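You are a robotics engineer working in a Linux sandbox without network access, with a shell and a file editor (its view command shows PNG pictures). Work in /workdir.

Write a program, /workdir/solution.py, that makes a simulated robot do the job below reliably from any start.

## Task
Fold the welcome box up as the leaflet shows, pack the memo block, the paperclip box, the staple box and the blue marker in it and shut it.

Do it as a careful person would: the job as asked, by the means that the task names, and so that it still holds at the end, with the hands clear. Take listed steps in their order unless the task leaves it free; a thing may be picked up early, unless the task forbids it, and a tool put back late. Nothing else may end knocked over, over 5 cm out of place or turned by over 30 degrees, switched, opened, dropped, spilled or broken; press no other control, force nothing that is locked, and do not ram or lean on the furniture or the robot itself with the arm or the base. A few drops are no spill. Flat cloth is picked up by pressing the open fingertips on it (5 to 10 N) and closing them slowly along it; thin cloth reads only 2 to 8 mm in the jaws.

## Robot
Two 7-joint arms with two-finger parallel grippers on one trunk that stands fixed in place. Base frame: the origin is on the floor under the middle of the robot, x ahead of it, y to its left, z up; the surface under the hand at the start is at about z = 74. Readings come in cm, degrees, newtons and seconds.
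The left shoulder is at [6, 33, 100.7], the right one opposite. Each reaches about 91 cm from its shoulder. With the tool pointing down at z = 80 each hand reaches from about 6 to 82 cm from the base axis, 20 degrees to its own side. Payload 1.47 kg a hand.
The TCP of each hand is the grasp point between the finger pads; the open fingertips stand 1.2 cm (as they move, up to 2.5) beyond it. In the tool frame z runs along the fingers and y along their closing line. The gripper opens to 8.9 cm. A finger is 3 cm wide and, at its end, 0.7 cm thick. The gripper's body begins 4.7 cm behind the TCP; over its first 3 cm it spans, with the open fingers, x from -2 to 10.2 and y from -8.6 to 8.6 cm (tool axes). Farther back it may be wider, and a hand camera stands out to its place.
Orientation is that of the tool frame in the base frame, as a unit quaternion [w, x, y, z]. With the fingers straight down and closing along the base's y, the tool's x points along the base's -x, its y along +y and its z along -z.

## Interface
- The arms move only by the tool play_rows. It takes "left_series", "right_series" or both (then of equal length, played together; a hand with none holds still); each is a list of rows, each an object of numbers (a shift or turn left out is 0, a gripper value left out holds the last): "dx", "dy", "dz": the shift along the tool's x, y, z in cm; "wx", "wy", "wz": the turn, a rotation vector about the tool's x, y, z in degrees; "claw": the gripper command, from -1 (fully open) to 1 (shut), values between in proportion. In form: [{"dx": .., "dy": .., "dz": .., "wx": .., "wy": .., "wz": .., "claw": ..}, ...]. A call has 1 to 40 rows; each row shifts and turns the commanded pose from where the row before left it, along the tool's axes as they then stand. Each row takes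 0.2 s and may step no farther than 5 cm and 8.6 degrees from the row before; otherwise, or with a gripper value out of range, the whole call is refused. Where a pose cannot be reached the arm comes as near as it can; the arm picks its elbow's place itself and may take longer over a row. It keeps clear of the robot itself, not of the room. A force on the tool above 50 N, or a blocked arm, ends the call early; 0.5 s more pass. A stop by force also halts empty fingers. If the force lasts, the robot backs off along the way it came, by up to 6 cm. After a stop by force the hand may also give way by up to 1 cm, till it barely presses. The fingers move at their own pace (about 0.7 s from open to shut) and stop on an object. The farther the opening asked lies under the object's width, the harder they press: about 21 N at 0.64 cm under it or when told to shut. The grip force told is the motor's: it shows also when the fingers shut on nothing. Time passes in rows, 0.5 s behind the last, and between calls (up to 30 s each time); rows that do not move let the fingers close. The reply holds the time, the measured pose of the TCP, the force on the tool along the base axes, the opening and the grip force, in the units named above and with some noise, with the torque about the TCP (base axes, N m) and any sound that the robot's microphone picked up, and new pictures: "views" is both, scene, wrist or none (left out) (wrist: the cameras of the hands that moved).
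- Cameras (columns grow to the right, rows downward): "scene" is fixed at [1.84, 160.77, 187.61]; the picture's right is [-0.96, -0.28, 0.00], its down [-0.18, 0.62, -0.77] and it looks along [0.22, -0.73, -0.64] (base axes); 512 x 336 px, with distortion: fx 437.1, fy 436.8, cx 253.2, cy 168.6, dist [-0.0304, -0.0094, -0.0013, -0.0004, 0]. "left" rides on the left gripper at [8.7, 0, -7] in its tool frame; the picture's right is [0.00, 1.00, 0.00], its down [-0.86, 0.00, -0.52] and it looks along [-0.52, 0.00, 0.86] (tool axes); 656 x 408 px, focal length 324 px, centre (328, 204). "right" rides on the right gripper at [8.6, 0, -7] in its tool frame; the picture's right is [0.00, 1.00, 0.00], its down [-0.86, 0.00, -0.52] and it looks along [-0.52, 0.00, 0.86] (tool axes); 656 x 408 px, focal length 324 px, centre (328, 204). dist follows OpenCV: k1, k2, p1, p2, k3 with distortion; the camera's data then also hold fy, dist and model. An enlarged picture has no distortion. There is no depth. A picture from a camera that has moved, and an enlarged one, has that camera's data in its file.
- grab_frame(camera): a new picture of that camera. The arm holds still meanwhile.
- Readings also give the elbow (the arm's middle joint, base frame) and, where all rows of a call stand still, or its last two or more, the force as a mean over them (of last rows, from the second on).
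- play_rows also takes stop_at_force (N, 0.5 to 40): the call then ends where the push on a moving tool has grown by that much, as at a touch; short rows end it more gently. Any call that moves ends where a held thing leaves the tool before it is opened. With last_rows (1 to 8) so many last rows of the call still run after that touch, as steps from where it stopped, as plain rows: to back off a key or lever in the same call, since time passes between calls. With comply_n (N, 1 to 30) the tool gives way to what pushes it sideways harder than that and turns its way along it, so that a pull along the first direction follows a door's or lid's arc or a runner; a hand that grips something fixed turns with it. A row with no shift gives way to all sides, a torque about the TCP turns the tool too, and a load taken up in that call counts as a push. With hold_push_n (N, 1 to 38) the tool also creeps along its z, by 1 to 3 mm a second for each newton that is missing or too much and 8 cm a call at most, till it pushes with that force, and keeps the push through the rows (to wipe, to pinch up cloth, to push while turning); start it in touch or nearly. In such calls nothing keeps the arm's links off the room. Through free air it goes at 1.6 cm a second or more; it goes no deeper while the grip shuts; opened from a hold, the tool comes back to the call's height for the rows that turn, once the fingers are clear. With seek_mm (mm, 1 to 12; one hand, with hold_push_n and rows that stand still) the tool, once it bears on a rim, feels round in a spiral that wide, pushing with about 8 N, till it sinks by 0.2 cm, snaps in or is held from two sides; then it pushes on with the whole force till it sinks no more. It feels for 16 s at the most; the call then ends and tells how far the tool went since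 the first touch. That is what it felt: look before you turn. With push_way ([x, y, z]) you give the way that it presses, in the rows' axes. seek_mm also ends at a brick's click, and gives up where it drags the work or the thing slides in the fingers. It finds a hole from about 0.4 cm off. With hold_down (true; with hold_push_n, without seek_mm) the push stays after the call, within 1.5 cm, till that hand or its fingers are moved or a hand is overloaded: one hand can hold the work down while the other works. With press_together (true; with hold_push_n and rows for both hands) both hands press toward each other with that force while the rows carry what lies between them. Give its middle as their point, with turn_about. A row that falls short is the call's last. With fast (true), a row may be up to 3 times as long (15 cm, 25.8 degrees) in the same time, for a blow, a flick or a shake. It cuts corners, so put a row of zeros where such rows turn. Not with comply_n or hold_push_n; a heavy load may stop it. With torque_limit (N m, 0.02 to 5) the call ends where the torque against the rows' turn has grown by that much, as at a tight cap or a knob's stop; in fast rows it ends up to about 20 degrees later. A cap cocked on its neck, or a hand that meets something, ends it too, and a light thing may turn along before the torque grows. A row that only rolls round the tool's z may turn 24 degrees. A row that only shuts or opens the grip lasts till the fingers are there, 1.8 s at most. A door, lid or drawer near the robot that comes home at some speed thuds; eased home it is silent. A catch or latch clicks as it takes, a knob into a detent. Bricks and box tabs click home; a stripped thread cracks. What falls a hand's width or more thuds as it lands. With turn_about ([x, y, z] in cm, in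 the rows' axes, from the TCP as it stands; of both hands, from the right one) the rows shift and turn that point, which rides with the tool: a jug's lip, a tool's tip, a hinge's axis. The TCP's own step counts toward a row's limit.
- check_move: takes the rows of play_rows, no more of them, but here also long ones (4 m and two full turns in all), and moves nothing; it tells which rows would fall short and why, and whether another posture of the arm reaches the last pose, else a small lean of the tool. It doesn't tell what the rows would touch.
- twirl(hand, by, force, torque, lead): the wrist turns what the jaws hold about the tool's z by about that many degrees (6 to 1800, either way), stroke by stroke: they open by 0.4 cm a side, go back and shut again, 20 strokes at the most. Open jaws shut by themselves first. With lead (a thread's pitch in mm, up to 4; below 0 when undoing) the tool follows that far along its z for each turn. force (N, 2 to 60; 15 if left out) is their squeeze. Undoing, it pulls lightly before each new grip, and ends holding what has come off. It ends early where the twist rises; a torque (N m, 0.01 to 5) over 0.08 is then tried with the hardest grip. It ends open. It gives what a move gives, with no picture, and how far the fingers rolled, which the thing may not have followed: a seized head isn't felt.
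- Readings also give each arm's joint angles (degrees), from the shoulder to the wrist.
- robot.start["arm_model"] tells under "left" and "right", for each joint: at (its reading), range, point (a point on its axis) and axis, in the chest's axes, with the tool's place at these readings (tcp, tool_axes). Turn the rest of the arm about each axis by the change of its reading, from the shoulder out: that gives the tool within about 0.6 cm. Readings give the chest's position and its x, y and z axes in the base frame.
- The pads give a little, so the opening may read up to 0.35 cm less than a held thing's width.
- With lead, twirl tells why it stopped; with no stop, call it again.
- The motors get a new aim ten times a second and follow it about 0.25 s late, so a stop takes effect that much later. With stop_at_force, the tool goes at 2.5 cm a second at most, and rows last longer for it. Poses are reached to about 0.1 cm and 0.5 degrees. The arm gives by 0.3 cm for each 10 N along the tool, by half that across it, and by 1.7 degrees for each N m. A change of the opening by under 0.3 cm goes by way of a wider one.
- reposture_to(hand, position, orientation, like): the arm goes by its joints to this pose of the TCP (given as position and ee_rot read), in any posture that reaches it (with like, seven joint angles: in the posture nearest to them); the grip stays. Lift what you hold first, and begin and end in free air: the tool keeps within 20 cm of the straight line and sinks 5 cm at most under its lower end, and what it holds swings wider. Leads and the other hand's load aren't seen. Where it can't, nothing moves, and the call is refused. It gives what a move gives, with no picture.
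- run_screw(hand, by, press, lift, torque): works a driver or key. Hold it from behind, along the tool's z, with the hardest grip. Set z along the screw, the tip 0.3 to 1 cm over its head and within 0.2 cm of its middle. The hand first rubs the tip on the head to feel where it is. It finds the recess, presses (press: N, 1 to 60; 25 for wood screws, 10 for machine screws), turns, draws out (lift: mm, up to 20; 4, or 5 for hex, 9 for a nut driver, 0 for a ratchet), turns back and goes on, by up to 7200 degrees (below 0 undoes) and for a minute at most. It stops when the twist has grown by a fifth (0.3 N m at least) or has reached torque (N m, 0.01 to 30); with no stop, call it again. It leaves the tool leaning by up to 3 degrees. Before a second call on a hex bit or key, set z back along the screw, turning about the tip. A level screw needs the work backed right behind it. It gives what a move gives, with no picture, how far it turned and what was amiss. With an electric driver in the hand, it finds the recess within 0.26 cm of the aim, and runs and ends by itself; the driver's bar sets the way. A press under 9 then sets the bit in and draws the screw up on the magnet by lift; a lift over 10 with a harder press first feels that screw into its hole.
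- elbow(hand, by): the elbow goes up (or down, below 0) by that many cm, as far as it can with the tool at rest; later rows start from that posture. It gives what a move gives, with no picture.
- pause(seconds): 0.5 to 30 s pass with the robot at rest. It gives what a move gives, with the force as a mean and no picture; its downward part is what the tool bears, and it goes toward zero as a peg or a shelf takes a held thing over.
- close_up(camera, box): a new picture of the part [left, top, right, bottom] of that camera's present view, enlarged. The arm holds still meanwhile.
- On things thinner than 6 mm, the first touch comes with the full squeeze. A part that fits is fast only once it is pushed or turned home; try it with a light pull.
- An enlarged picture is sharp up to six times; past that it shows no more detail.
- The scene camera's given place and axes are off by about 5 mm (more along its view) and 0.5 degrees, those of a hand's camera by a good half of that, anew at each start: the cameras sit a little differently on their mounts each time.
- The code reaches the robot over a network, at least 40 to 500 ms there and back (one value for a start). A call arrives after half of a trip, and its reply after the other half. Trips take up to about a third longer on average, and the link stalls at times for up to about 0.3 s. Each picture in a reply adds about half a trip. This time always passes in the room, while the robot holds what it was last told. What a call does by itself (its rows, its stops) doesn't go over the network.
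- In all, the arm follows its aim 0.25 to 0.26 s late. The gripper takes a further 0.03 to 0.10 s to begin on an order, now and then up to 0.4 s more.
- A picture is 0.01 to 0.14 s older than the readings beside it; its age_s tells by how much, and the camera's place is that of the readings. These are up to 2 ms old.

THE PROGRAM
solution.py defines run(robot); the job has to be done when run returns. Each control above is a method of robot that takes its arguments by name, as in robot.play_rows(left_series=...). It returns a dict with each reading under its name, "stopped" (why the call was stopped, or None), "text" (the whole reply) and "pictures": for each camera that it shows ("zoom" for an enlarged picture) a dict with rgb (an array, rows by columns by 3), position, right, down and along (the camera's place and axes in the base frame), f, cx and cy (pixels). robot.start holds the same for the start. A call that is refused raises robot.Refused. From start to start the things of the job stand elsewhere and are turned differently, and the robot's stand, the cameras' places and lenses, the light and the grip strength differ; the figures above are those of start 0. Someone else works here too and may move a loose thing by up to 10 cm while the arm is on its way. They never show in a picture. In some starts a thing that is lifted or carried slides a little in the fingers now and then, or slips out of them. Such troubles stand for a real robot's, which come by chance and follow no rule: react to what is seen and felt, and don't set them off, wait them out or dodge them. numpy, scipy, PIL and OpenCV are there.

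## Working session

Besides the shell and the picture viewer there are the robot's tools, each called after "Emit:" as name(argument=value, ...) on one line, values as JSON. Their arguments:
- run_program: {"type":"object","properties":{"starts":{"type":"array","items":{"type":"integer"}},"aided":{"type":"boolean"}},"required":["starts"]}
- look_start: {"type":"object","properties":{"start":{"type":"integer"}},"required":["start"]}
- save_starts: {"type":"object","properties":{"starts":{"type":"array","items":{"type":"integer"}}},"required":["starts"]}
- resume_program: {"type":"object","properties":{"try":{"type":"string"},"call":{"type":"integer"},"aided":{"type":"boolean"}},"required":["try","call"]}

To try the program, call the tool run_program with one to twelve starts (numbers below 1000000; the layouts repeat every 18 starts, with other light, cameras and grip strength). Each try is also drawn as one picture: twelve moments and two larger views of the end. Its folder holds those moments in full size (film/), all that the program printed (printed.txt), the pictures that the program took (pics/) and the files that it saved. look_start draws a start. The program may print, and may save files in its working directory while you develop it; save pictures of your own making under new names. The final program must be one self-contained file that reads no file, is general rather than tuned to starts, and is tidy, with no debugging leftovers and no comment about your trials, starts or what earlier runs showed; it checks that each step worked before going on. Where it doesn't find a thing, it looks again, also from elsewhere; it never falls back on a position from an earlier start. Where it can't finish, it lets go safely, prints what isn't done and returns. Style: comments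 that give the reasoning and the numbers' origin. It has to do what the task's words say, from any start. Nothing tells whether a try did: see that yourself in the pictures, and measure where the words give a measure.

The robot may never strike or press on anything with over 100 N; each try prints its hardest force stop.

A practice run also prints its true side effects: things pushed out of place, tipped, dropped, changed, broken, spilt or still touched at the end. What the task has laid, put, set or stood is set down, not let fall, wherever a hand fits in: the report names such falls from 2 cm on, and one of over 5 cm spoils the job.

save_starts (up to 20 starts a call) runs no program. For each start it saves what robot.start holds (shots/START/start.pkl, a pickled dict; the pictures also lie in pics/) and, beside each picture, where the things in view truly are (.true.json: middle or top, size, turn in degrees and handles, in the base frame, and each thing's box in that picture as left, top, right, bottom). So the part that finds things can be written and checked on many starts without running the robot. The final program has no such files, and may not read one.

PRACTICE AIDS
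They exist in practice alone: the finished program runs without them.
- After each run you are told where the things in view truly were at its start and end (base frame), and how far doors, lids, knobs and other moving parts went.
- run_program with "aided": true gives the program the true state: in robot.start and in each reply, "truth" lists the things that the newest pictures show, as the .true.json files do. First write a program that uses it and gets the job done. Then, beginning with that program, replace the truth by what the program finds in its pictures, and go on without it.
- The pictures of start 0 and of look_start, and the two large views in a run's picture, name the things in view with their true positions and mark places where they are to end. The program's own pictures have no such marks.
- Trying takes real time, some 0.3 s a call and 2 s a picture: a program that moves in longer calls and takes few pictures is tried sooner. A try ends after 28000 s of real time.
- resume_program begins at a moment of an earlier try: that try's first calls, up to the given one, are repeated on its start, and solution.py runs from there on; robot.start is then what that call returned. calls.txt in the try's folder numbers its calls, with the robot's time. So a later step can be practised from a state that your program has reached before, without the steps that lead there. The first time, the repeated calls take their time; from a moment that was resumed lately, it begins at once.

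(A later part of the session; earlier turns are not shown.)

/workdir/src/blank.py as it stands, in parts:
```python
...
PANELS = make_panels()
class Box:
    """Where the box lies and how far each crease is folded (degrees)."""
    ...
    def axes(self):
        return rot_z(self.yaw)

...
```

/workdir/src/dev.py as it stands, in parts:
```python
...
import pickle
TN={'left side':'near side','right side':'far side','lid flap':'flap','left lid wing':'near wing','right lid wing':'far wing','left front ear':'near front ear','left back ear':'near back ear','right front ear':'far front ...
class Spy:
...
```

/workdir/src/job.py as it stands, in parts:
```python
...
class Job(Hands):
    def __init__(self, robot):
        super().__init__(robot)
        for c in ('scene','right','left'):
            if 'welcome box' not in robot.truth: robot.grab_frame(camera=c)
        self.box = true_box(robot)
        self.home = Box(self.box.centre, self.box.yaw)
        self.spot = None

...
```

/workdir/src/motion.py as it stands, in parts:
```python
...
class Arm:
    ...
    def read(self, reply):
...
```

View /workdir/v/a.png

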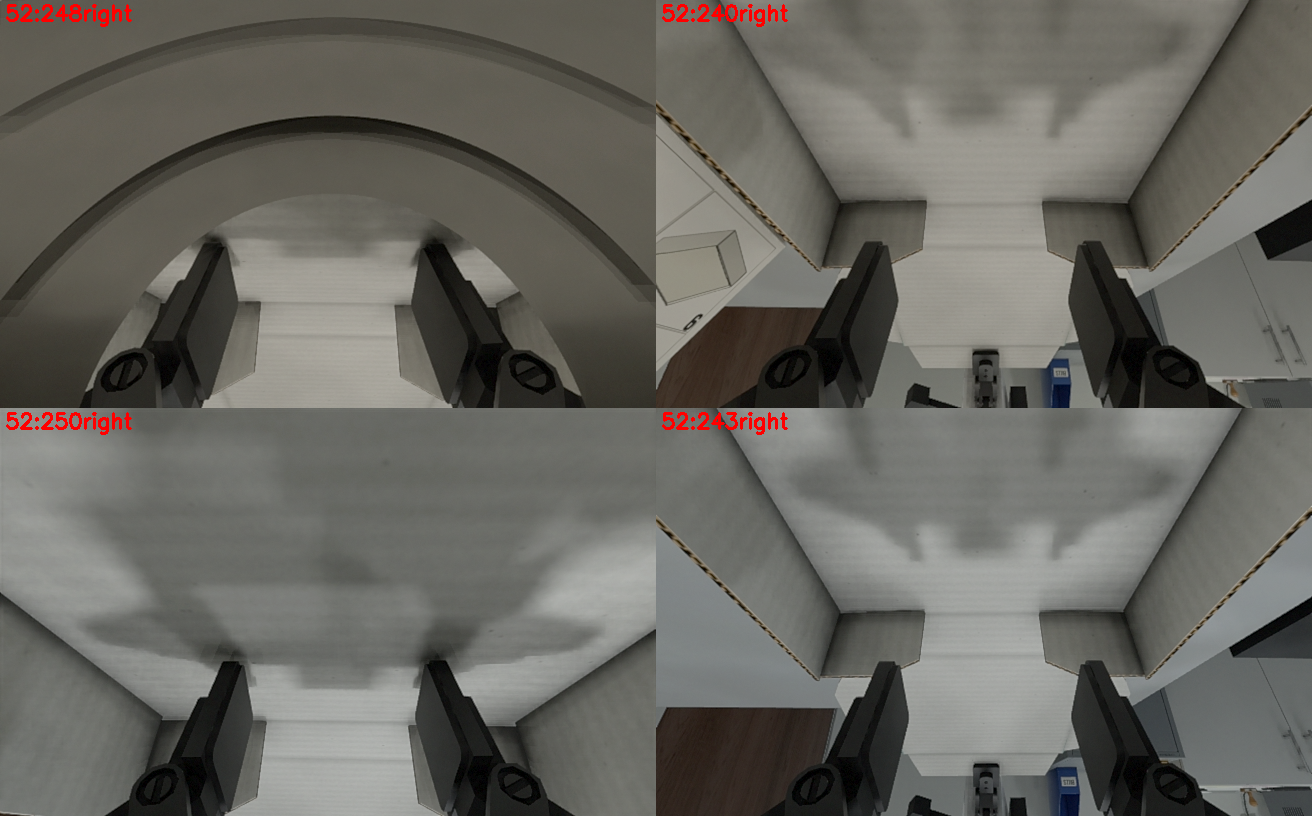

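```bash
cd /workdir && python3 - <<'E'
import pickle,numpy as np
log=pickle.load(open('runs/052_start7/log.pkl','rb'))
for e in log[381:393]:
    r=e['r']
    print(e['n'],e['name'],{k:(v if 'series' not in k else len(v)) for k,v in e['kw'].items() if k not in('position','orientation','like','push_way')},r.get('t'),r.get('right_position'),r.get('right_width'),r.get('right_grip_force'),r.get('stopped'), r['text'][r['text'].find('heard'):][:60] if 'heard' in r['text'] else '')
E
grep -h -E "width|  set|  at |  place" runs/052_start{3,7,11,12,15,16}/out.txt | cut -c1-100 | tr '\n' ';' | sed 's/  */ /g'
```

```text
382 play_rows {'right_series': 5} 807.9 [44.27, -32.84, 85.04] 6.46 0.0 None 
383 grab_frame {'camera': 'right'} None None None None None 
384 play_rows {'right_series': 4} 810.4 [44.11, -32.72, 77.01] 6.46 0.0 None 
385 play_rows {'right_series': 2} 812.7 [44.09, -32.75, 76.98] 5.06 27.8 None 
386 play_rows {'right_series': 2} 814.1 [44.02, -32.76, 83.95] 5.06 27.9 None 
387 play_rows {'right_series': 17} 817.1 [43.15, -9.66, 84.07] 0.0 22.5 stopped in row 9 (right hand): the held thing left the tool; the commanded pose is now the measured one 
388 play_rows {'right_series': 8} 819.9 [42.47, 17.29, 77.64] 0.0 22.1 None 
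389 play_rows {'right_series': 8, 'stop_at_force': 3} 822.5 [41.86, 17.85, 76.76] 0.0 21.9 None 
390 play_rows {'right_series': 2} 824.3 [41.86, 17.83, 76.75] 5.89 0.1 None 
391 play_rows {'right_series': 3} 826.0 [42.03, 17.78, 86.72] 5.89 0.0 None 
392 grab_frame {'camera': 'right'} None None None None None 
393 play_rows {'right_series': 11} 830.0 [44.49, -22.58, 101.86] 5.89 0.1 None 
 place [-4.5 0. 0. 0. 0. -5.06]; place [ 6. 0. 5. 14.23 56.45 -0.7 ]; place [ -4.5 12. -5. 2.94 29.89 -16.35]; place [ 0. 0. 0. 8.19 8.19 -19.85]; place [ 0. 0. 0. 0. 0. -14.36]; place [ 4.5 2. 0. 0. 45.02 -37.75]; place [ 0. 0. 0. 4.52 4.52 -34.2 ]; width 5.07; set [ 0.09 -1.62 2.93] [ 0. -1.6 2.93] [-0.3 -0.9 0.1]; at [ 0.15 -1.57 1.2 ]; width 5.97; set [-5.21 -1.99 2.82] [-5.3 -2. 2.77] [ 0.1 0.6 -0.2]; at [-5.18 -1.99 1.3 ]; width 6.61; set [ 5.08 -1.8 2.54] [ 5.1 -1.8 2.63] [ 0.7 -0.3 0.9]; at [ 5.22 -1.82 1.2 ]; width 1.72; set [0.15 5.18 3.3 ] [-0. 5.2 3.19] [ 1. -0.6 0.5]; at [0.27 5.17 1.2 ]; place [ 0. 0. 0. 0. 0. -38.55]; place [-4.5 0. 0. 0. 0. -4.81]; place [ 0. 0. 0. 0. 0. -10.35]; place [ 0. 4. 0. 0. 0. -5.38]; place [ 0. 12. -10. 0. 28.23 -1.1 ]; place [ 0. -2. 5. 0. 0. -0.55]; place [ 0. 0. 0. 0.34 0.34 -11.7 ]; place [ 0. 0. 0. 0. 0. -12.12]; width 5.06; set [-0.17 -1.45 2.76] [ 0. -1.6 2.93] [ 0.5 0.7 -0.2]; at [ -8.49 -46.38 2.2 ]; width 5.99; set [-5.44 -2.05 2.8 ] [-5.3 -2. 2.77] [-0.2 0.6 0.1]; at [-5.64 -2.11 1.3 ]; width 6.61; place [-4.5 6. 0. 2.7 4.54 -6.06]; place [ 0. 0. 0. 1.94 1.94 -13.19]; place [ 3. 8. 0. 5.39 201.16 -14.05]; place [ 0. -6. 20. 0. 410.01 -20.86]; place [ -1.5 -4. 15. 0. 212. -14.85]; place [ 0. 0. 0. 0. 0. -13.42]; place [ -1.5 -2. 0. 0. 18.57 -13.48]; width 5.1; set [ 0.06 -1.76 2.74] [-0. -1.6 2.93] [-0.2 -0.6 0.1]; at [ 0.05 -1.8 1.2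 ]; width 6.0; set [-5.44 -2.04 2.8 ] [-5.3 -2. 2.77] [-0.3 -0.5 0.3]; at [-5.3 -2.06 1.3 ]; width 6.58; set [ 5.26 -1.51 2.52] [ 5.1 -1.8 2.63] [-0.9 -1.7 2. ]; at [ 5.17 -1.57 1.2 ]; width 1.74; set [0.13 5.18 3.36] [-0. 5.2 3.19] [-0.1 -0.1 0.4]; at [0.12 5.22 1.2 ]; place [ 0. 0. 0. 0. 0. -17.14]; place [-4.5 0. 0. 2.53 2.53 -5.07]; place [ 0. 0. 0. 0. 0. -10.01]; place [ 3. 4. 0. 0. 8.47 -5.13]; place [ 0. 0. 10. 0. 164.09 -29.01]; place [ 0. -2. 20. 0. 326.04 -19.99]; place [ 0. 0. -5. 0. 31.65 -17.82]; place [ -4.5 -6. 0. 0. 149.92 -17.6 ]; width 5.09; set [ 0.03 -1.6 2.67] [ 0. -1.6 2.93] [ 0.3 -0.4 -0.5]; at [ 0.02 -1.49 1.2 ]; width 5.99; set [-5.4 -2.02 2.87] [-5.3 -2. 2.77] [0.3 0.2 0.3]; at [-5.46 -2.03 1.3 ]; width 6.6; set [ 5.43 -1.65 2.54] [ 5.1 -1.8 2.63] [0.3 0.3 0.1]; at [ 5.55 -1.7 1.2 ]; width 1.78; set [0.02 5.12 3.52] [-0. 5.2 3.19] [-0.2 -0.3 0.3]; at [0.05 5.06 1.2 ]; place [ 0. 0. 0. 0. 0. -18.7]; place [-4.5 2. 0. 1.47 1.88 -5.4 ]; place [ 0. 0. 0. 0. 0. -9.2]; place [ 0. 2. -10. 0. 33.5 -2.36]; place [ 0. -2. 15. 0. 248.27 -2.97]; place [ 0. -8. 15. 0. 280.73 -1.83]; place [ 0. 0. -10. 0. 82.22 -12.43]; place [ -3. -4. -5. 0. 112.92 -5.58]; width 5.07; set [-0.08 -1.6 2.94] [ 0. -1.6 2.93] [ 0.5 -0.1 -0.5]; at [-0.08 -1.61 1.2 ]; width 5.99; set [-5.35 -1.88 2.61] [-5.3 -2. 2.77] [0.1 0. 1.4]; at [-5.31 -1.91 1.3 ]; width 6.6; set [ 5.09 -1.78 2.48] [ 5.1 -1.8 2.63] [-1.7 0.3 0.6]; at [ 5.16 -1.82 1.2 ]; width 1.72; set [-0. 5.35 3.21] [0. 5.2 3.19] [ 0.5 -0.2 0.3]; at [0.03 5.38 1.2 ]; place [ 0. 0. 0. 0. 0. -8.52]; place [-4.5 0. 0. 3.03 3.03 -6.01]; place [ 0. 0. 0. 0. 0. -8.68]; place [ 0. 4. -5. 0.65 4.35 -4.88]; place [ 0. -6. 10. 0. 232.87 -0.31]; place [ 1.5 -2. 20. 0. 289.07 -4.05]; place [ 0. 0. -5. 0. 18.21 -14.36]; place [ -4.5 -6.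 -10. 1.03 179.34 -0.74]; width 5.09; set [ 0.08 -1.57 3.04] [-0. -1.6 2.93] [ 0.2 0.4 -0.9]; at [ 0.03 -1.43 1.2 ]; width 5.99; set [-5.35 -2.03 2.66] [-5.3 -2. 2.77] [-0.2 -0.4 0.2]; at [-5.5 -2.09 1.3 ]; width 6.6; set [ 5.15 -1.89 2.75] [ 5.1 -1.8 2.63] [ 0.3 -1.1 -0.1]; at [ 5.44 -1.87 1.2 ]; width 1.76; set [0.03 5.22 3.35] [0. 5.2 3.19] [-0.6 -0.2 0.3]; at [0.09 5.18 1.2 ]; place [ 0. 0. 0. 0. 0. -3.03];
```

```bash
cd /workdir && python3 - <<'E'
import pickle,numpy as np,cv2
log=pickle.load(open('runs/052_start16/log.pkl','rb'))
L=[(e['n'],e['tag'][:12],k,p['rgb']) for e in log for k,p in (e['r'].get('pictures') or {}).items() if k!='scene']
print(len(L)); print(' '.join(f"{n}{k[0]}:{t}" for n,t,k,_ in L))
I=[]
for n,t,k,im in L[:36]:
    im=cv2.resize(np.ascontiguousarray(im[...,::-1]),(328,204),interpolation=cv2.INTER_AREA); cv2.putText(im,f'{n}{k[0]} {t}',(3,14),0,0.5,(0,0,255),1); I.append(im)
cv2.imwrite('v/a.png',np.vstack([np.hstack(I[i:i+5]) for i in range(0,35,5)]))
E
```

```text
139
5l:survey 6r:survey 12r:calib 17r:calib 23l:calib 28l:calib 34l:hold 44r:near side 57r:done 65r:pinch 70r:carried 74r:hold 83l:far side 96l:done 101r:hold 111l:far back ear 118l:ear done 123l:near back ea 130l:ear done 138l:pinch 143l:carried 147l:hold 156r:far front ea 163r:ear done 168r:near front e 175r:ear done 183r:front 192r:front free 200r:upright 202r:over 204r:over 206r:rolled 210r:latched 0.92 214r:pressed True 218r:pinched 0.9 222r:carried 229l:tilted 241r:via 243r:hold 250l:held 251r:held 254l:pulled 32 0. 255r:pulled 32 0. 258l:pulled 60 0. 259r:pulled 60 0. 262l:pulled 88 0. 263r:pulled 88 0. 269l:back up 270r:back up 276r:pinch 281r:carried 285r:hold 294l:via 297l:far wing 298r:far wing 307l:let go 308r:let go 312l:swept 1.13 313r:swept 1.13 318l:wing done 319r:wing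 done 325r:pinch 330r:carried 334r:hold 343l:via 346l:near wing 347r:near wing 356l:let go 357r:let go 361l:swept 1.22 362r:swept 1.22 367l:wing done 368r:wing done 374r:pinch 379r:carried 383r:hold 391l:via 393l:flap 398l:twisted 0.28 399r:twisted 0.28 405l:flap done 406r:flap done 413r:via 415r:memo block 424r:packed 428r:via 430r:paperclip bo 439r:packed 443r:via 445r:staple box 454r:packed 458r:via 460r:blue marker 469r:packed 474r:via 476r:hold 482l:clamped 483r:clamped 487l:via 491l:near 492r:near 495l:(47, 17, 15. 496r:(47, 17, 15. 499l:(52, 12, 2.3 500r:(52, 12, 2.3 503l:(88, 28, 2.3 504r:(88, 28, 2.3 507l:(89, 42, 2.3 508r:(89, 42, 2.3 511l:(89, 52, 2.3 512r:(89, 52, 2.3 515l:(89, 60, 2.3 516r:(89, 60, 2.3 519l:R off 520r:R off 523l:tucked 524r:tucked 528l:68 529r:68 533l:74 534r:74 538l:79 539r:79 543l:82.5 544r:82.5 547l:turned 548r:turned 551l:L down 552r:L down 555l:down 556r:down 559l:L off 560r:L off 563l:R off 564r:R off 567l:10 s 568r:10 s 572l:end 573r:end
```

View /workdir/v/a.png

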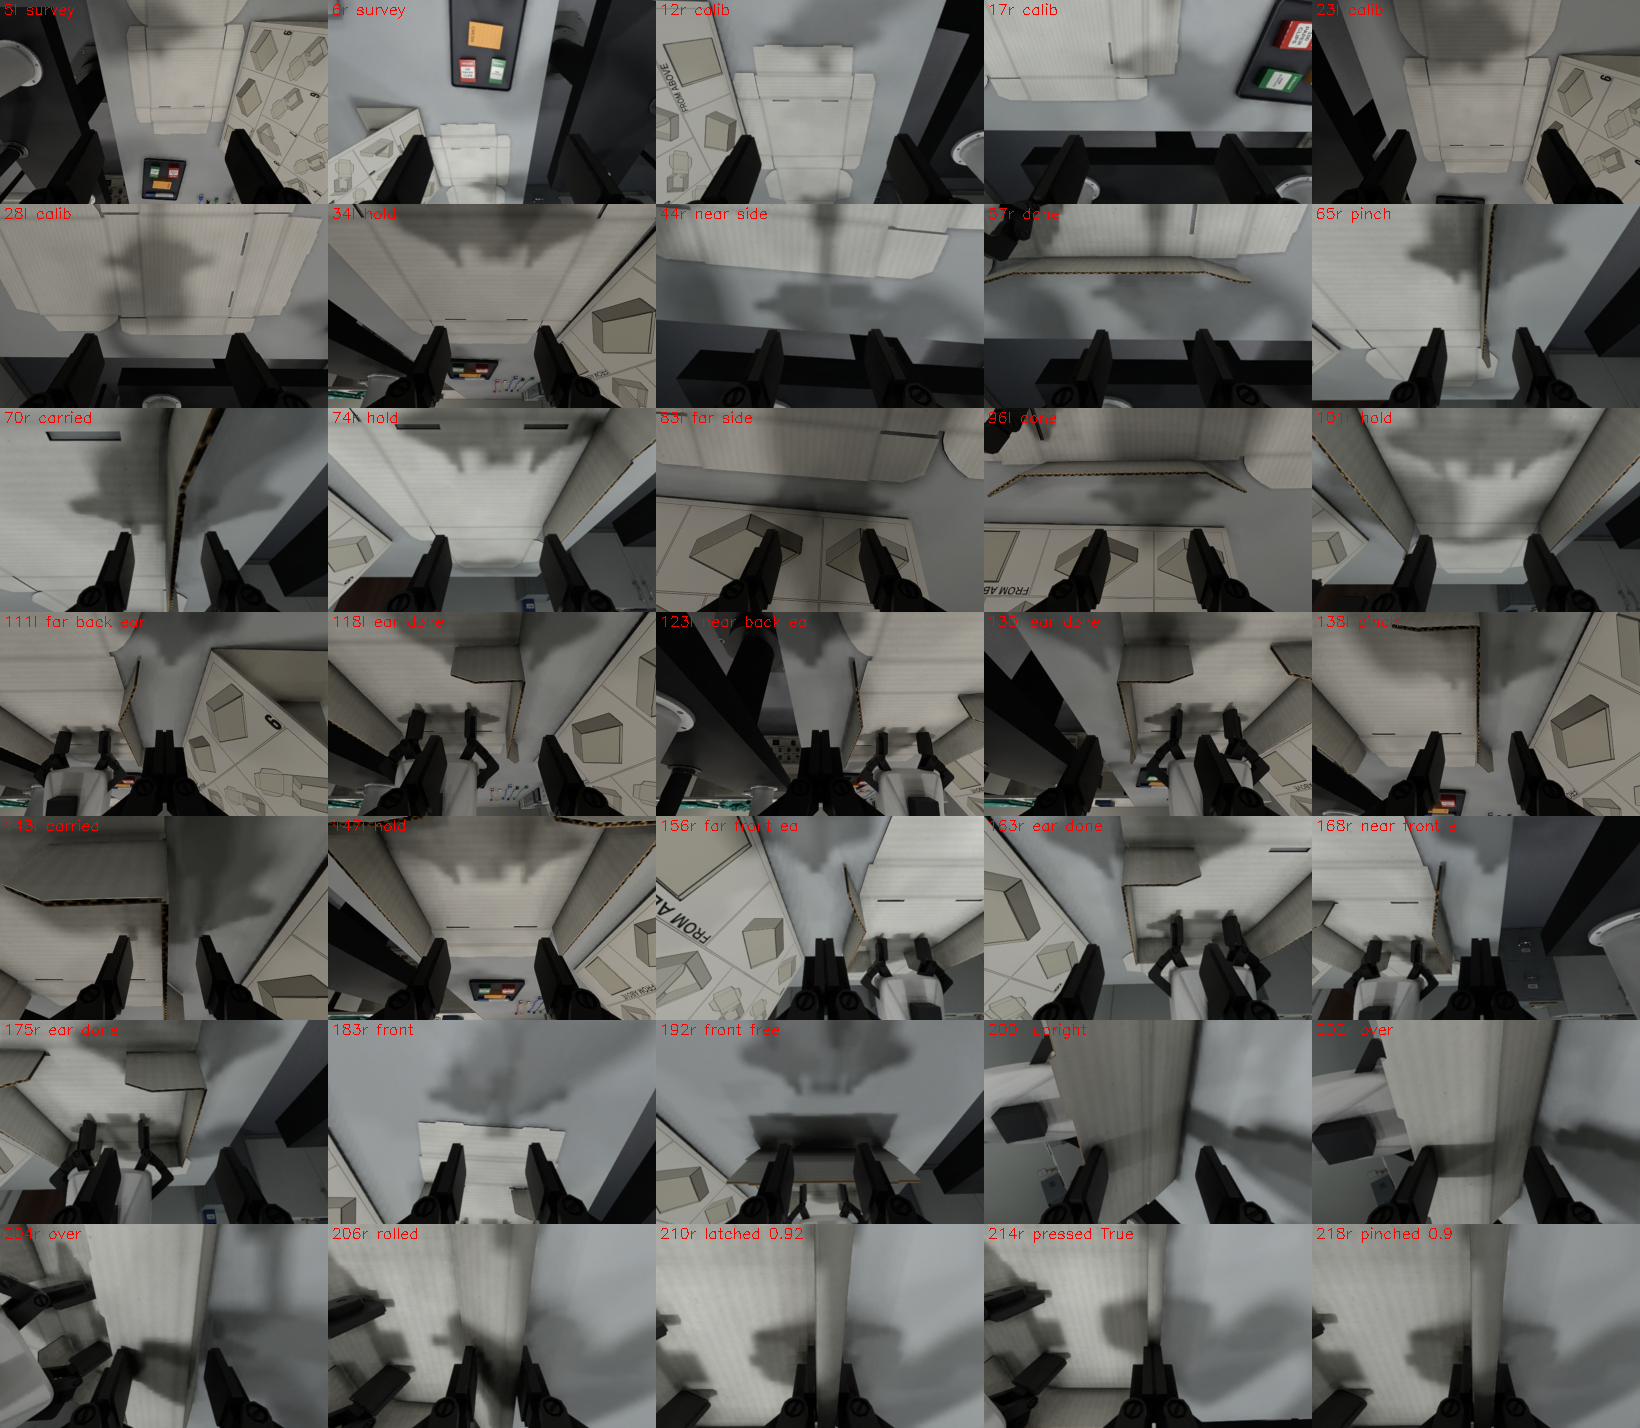

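```bash
cd /workdir && python3 - <<'E'
import pickle,numpy as np,cv2
log=pickle.load(open('runs/052_start16/log.pkl','rb'))
want='229l 241r 243r 269l 276r 285r 294l 297l 307l 318l 325r 343l 346l 367l 374r 383r 391l 393l 405l 413r 415r 424r 430r 445r 460r 469r 474r 476r 487l 491l 516r 520r 564r 572l 573r'.split()
I=[]
for w in want:
    e=log[int(w[:-1])-1]; im=list(e['r']['pictures'].values())[0]['rgb']
    im=cv2.resize(np.ascontiguousarray(im[...,::-1]),(328,204),interpolation=cv2.INTER_AREA); cv2.putText(im,f'{w} {e["tag"][:12]}',(3,14),0,0.5,(0,0,255),1); I.append(im)
cv2.imwrite('v/a.png',np.vstack([np.hstack(I[i:i+5]) for i in range(0,35,5)]))
E
```

```text
(no output)
```

View /workdir/v/a.png

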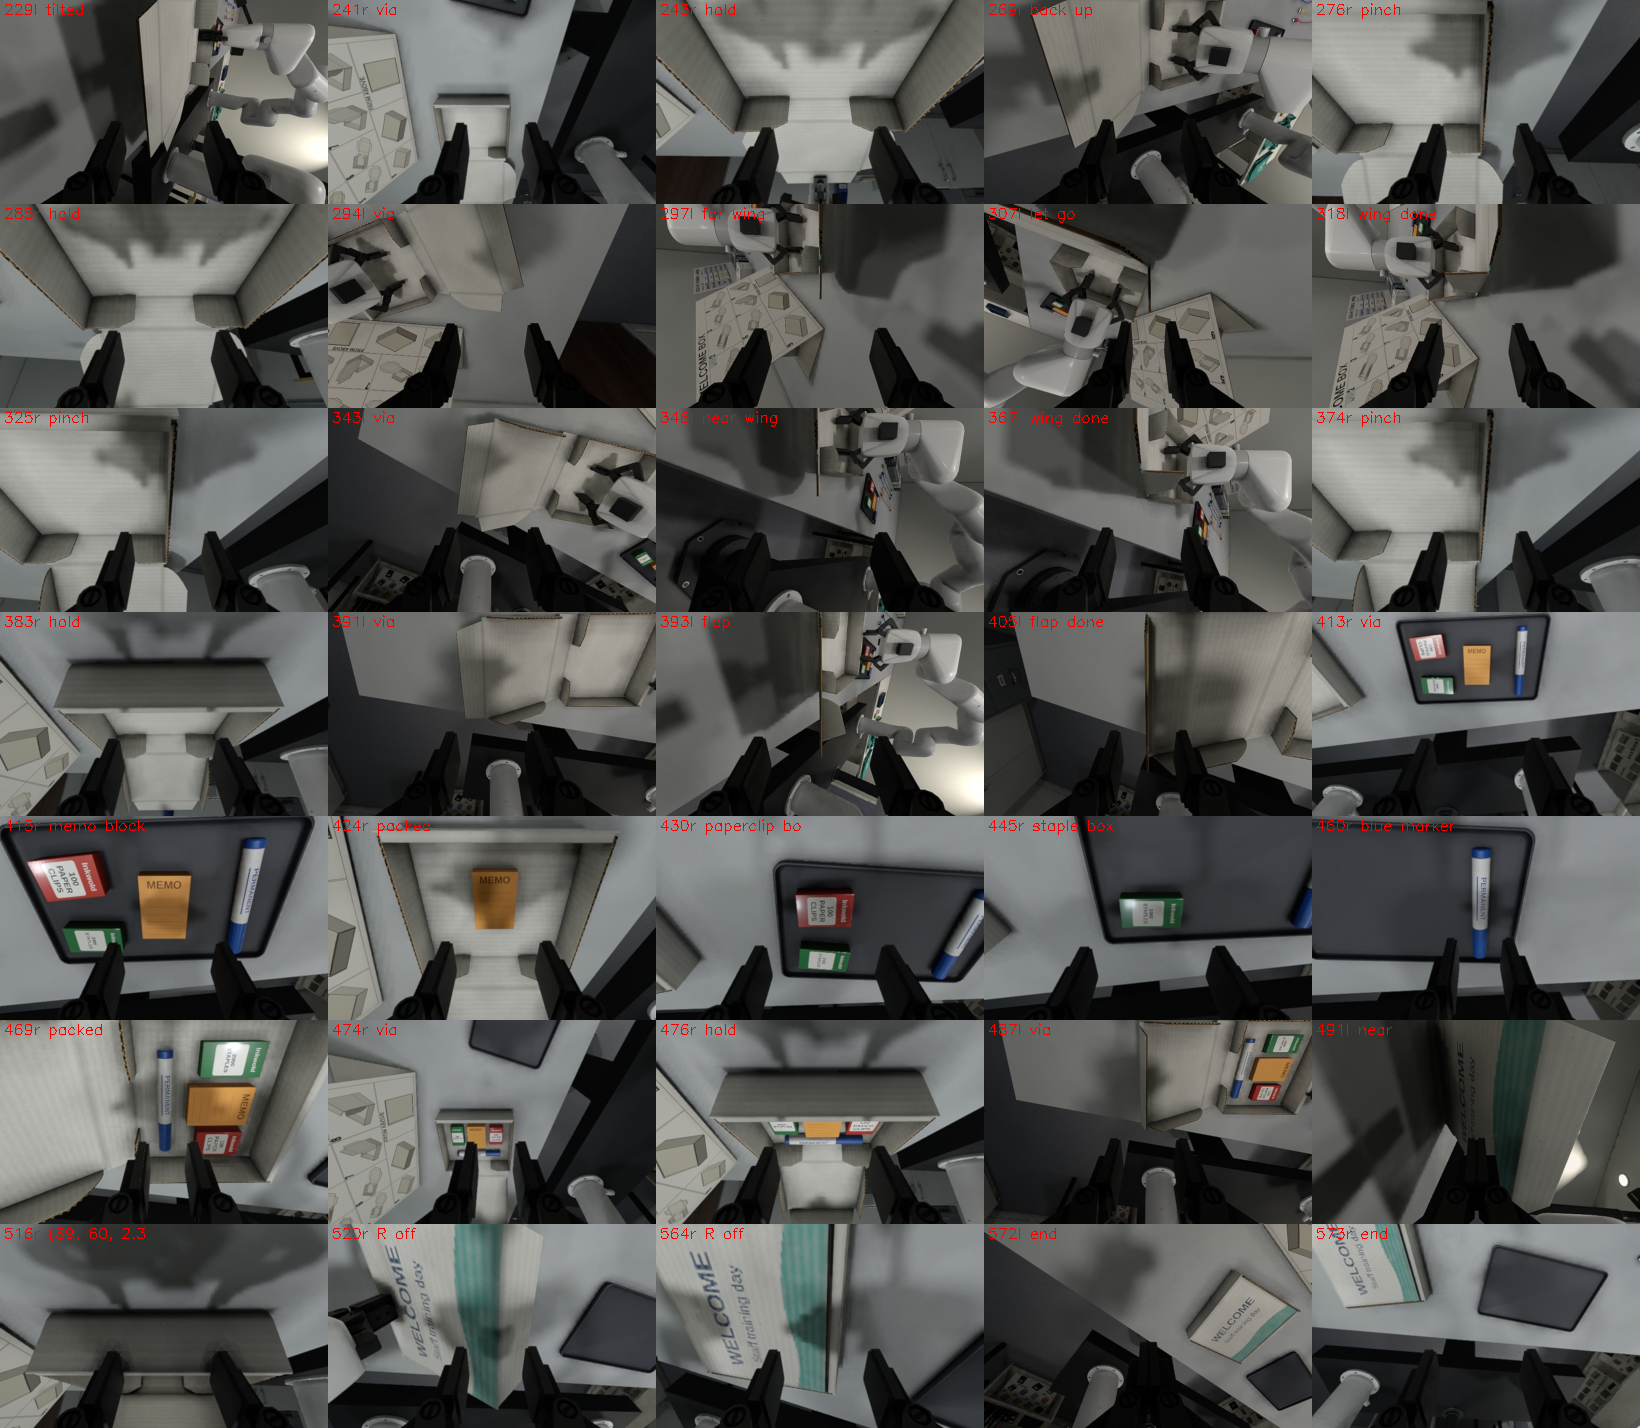

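```bash
cd /workdir && cat > ds.py <<'E'
# dataset from aided logs
import pickle,numpy as np,glob,os
exec(open('/workdir/src/motion.py').read()+open('/workdir/src/blank.py').read())
TN={'left side':'near side','right side':'far side','lid flap':'flap','left lid wing':'near wing','right lid wing':'far wing','left front ear':'near front ear','left back ear':'near back ear','right front ear':'far front ear','right back ear':'far back ear'}
def load(run):
    f='/workdir/ds/'+os.path.basename(run)+'.pkl'
    if os.path.exists(f): return pickle.load(open(f,'rb'))
    log=pickle.load(open(run+'/log.pkl','rb')); T={}; out=[]; state={}
    for e in log:
        r=e['r']; state.update({k:v for k,v in r.items() if k.startswith(('left_','right_'))})
        if not r.get('pictures'): continue
        F={}
        for t in r.get('truth') or []:
            n=t['name'].replace('welcome box ',''); n=TN.get(n,n); F[n]=t
        T.update(F)
        for k,p in r['pictures'].items():
            if k!='scene': out.append(dict(n=e['n'],tag=e['tag'],cam=k,pic=p,fresh=F,truth=dict(T),state=dict(state)))
    os.makedirs('/workdir/ds',exist_ok=True); pickle.dump(out,open(f,'wb')); return out
def tbox(d):
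    T=d['truth']; t=T['welcome box']; b=Box((*t['centre'][:2],74),t['yaw'])
    for n,t in T.items():
        if n in PANELS and 'now' in t: b.angle[n]=t['now']
    return b
E
python3 - <<'E'
from ds import *
D=load('runs/052_start11')
d=D[0]
for n in ('welcome box','front wall','lid','near wing','memo block','blue marker','blue marker cap','stationery tray','leaflet'): print(n,D[6]['truth'].get(n))
b=tbox(D[2]); I=[]
for d in (D[0],D[4],D[2]):
    p=d['pic']; R=np.c_[p['right'],p['down'],p['along']]
    v,u=np.meshgrid(np.arange(-22,38,0.04),np.arange(-16,16,0.04))
    q=(b.centre+np.stack([u,v,0*u+.3],-1)@b.axes.T-p['position'])@R
    im=cv2.remap(p['rgb'][...,::-1].copy(),(p['f']*q[...,0]/q[...,2]+p['cx']-.5).astype('f4'),(p['f']*q[...,1]/q[...,2]+p['cy']-.5).astype('f4'),cv2.INTER_CUBIC)
    im=np.clip((im-np.percentile(im,15))*255/(np.percentile(im,99)-np.percentile(im,15)),0,255).astype('u1')
    for n in PANELS:
        for uu,vv in PANELS[n][3]: cv2.circle(im,(int((vv+22)/.04),int((uu+16)/.04)),3,(0,0,255),-1)
    I.append(im)
cv2.imwrite('v/a.png',np.vstack([I[0],I[2]]))
E
```

```text
welcome box {'name': 'welcome box', 'centre': [40.8, 19.8, 74.1], 'size': [19.3, 18.3, 0.3], 'yaw': -17.0, 'tilt': 0, 'foot_top_z': [74.0, 74.3]}
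front wall {'name': 'welcome box front wall', 'centre': [37.3, 8.6, 74.1], 'moves': 'turns', 'axis': [-0.96, 0.3, 0.0], 'pivot': [38.1, 11.0, 74.1], 'now': -0.0, 'shut_open': [90.0, 0.0]}
lid {'name': 'welcome box lid', 'centre': [47.6, 41.7, 74.1], 'moves': 'turns', 'axis': [0.96, -0.3, 0.0], 'pivot': [45.0, 33.4, 74.1], 'now': 0.0, 'shut_open': [90.0, 0.0]}
near wing {'name': 'welcome box left lid wing', 'centre': [37.0, 45.3, 74.1], 'handles': [[35.9, 46.9, 74.1]], 'moves': 'turns', 'axis': [0.3, 0.96, 0.0], 'pivot': [38.8, 44.4, 74.1], 'now': 0.0, 'shut_open': [90.0, 0.0]}
memo block {'name': 'memo block', 'centre': [34.6, -21.6, 75.3], 'size': [5.1, 7.6, 1.8], 'yaw': 70.0, 'tilt': 0, 'foot_top_z': [74.4, 76.2]}
blue marker {'name': 'blue marker', 'centre': [36.9, -13.2, 75.3], 'size': [1.8, 1.8, 12.6], 'yaw': -106.0, 'tilt': 90, 'foot_top_z': [74.2, 76.4]}
blue marker cap {'name': 'blue marker cap', 'centre': [41.5, -14.5, 75.3], 'size': [1.8, 1.8, 4.6], 'yaw': -105.0, 'tilt': 90, 'foot_top_z': [74.2, 76.4]}
stationery tray {'name': 'stationery tray', 'centre': [34.5, -22.1, 74.7], 'size': [17.0, 28.0, 1.4], 'yaw': -18.0, 'tilt': 0, 'foot_top_z': [74.0, 75.4]}
leaflet {'name': 'welcome box leaflet', 'centre': [68.8, 9.1, 87.3], 'size': [42.0, 19.3, 26.5], 'yaw': -103.0, 'tilt': 0, 'foot_top_z': [74.0, 100.5]}
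```

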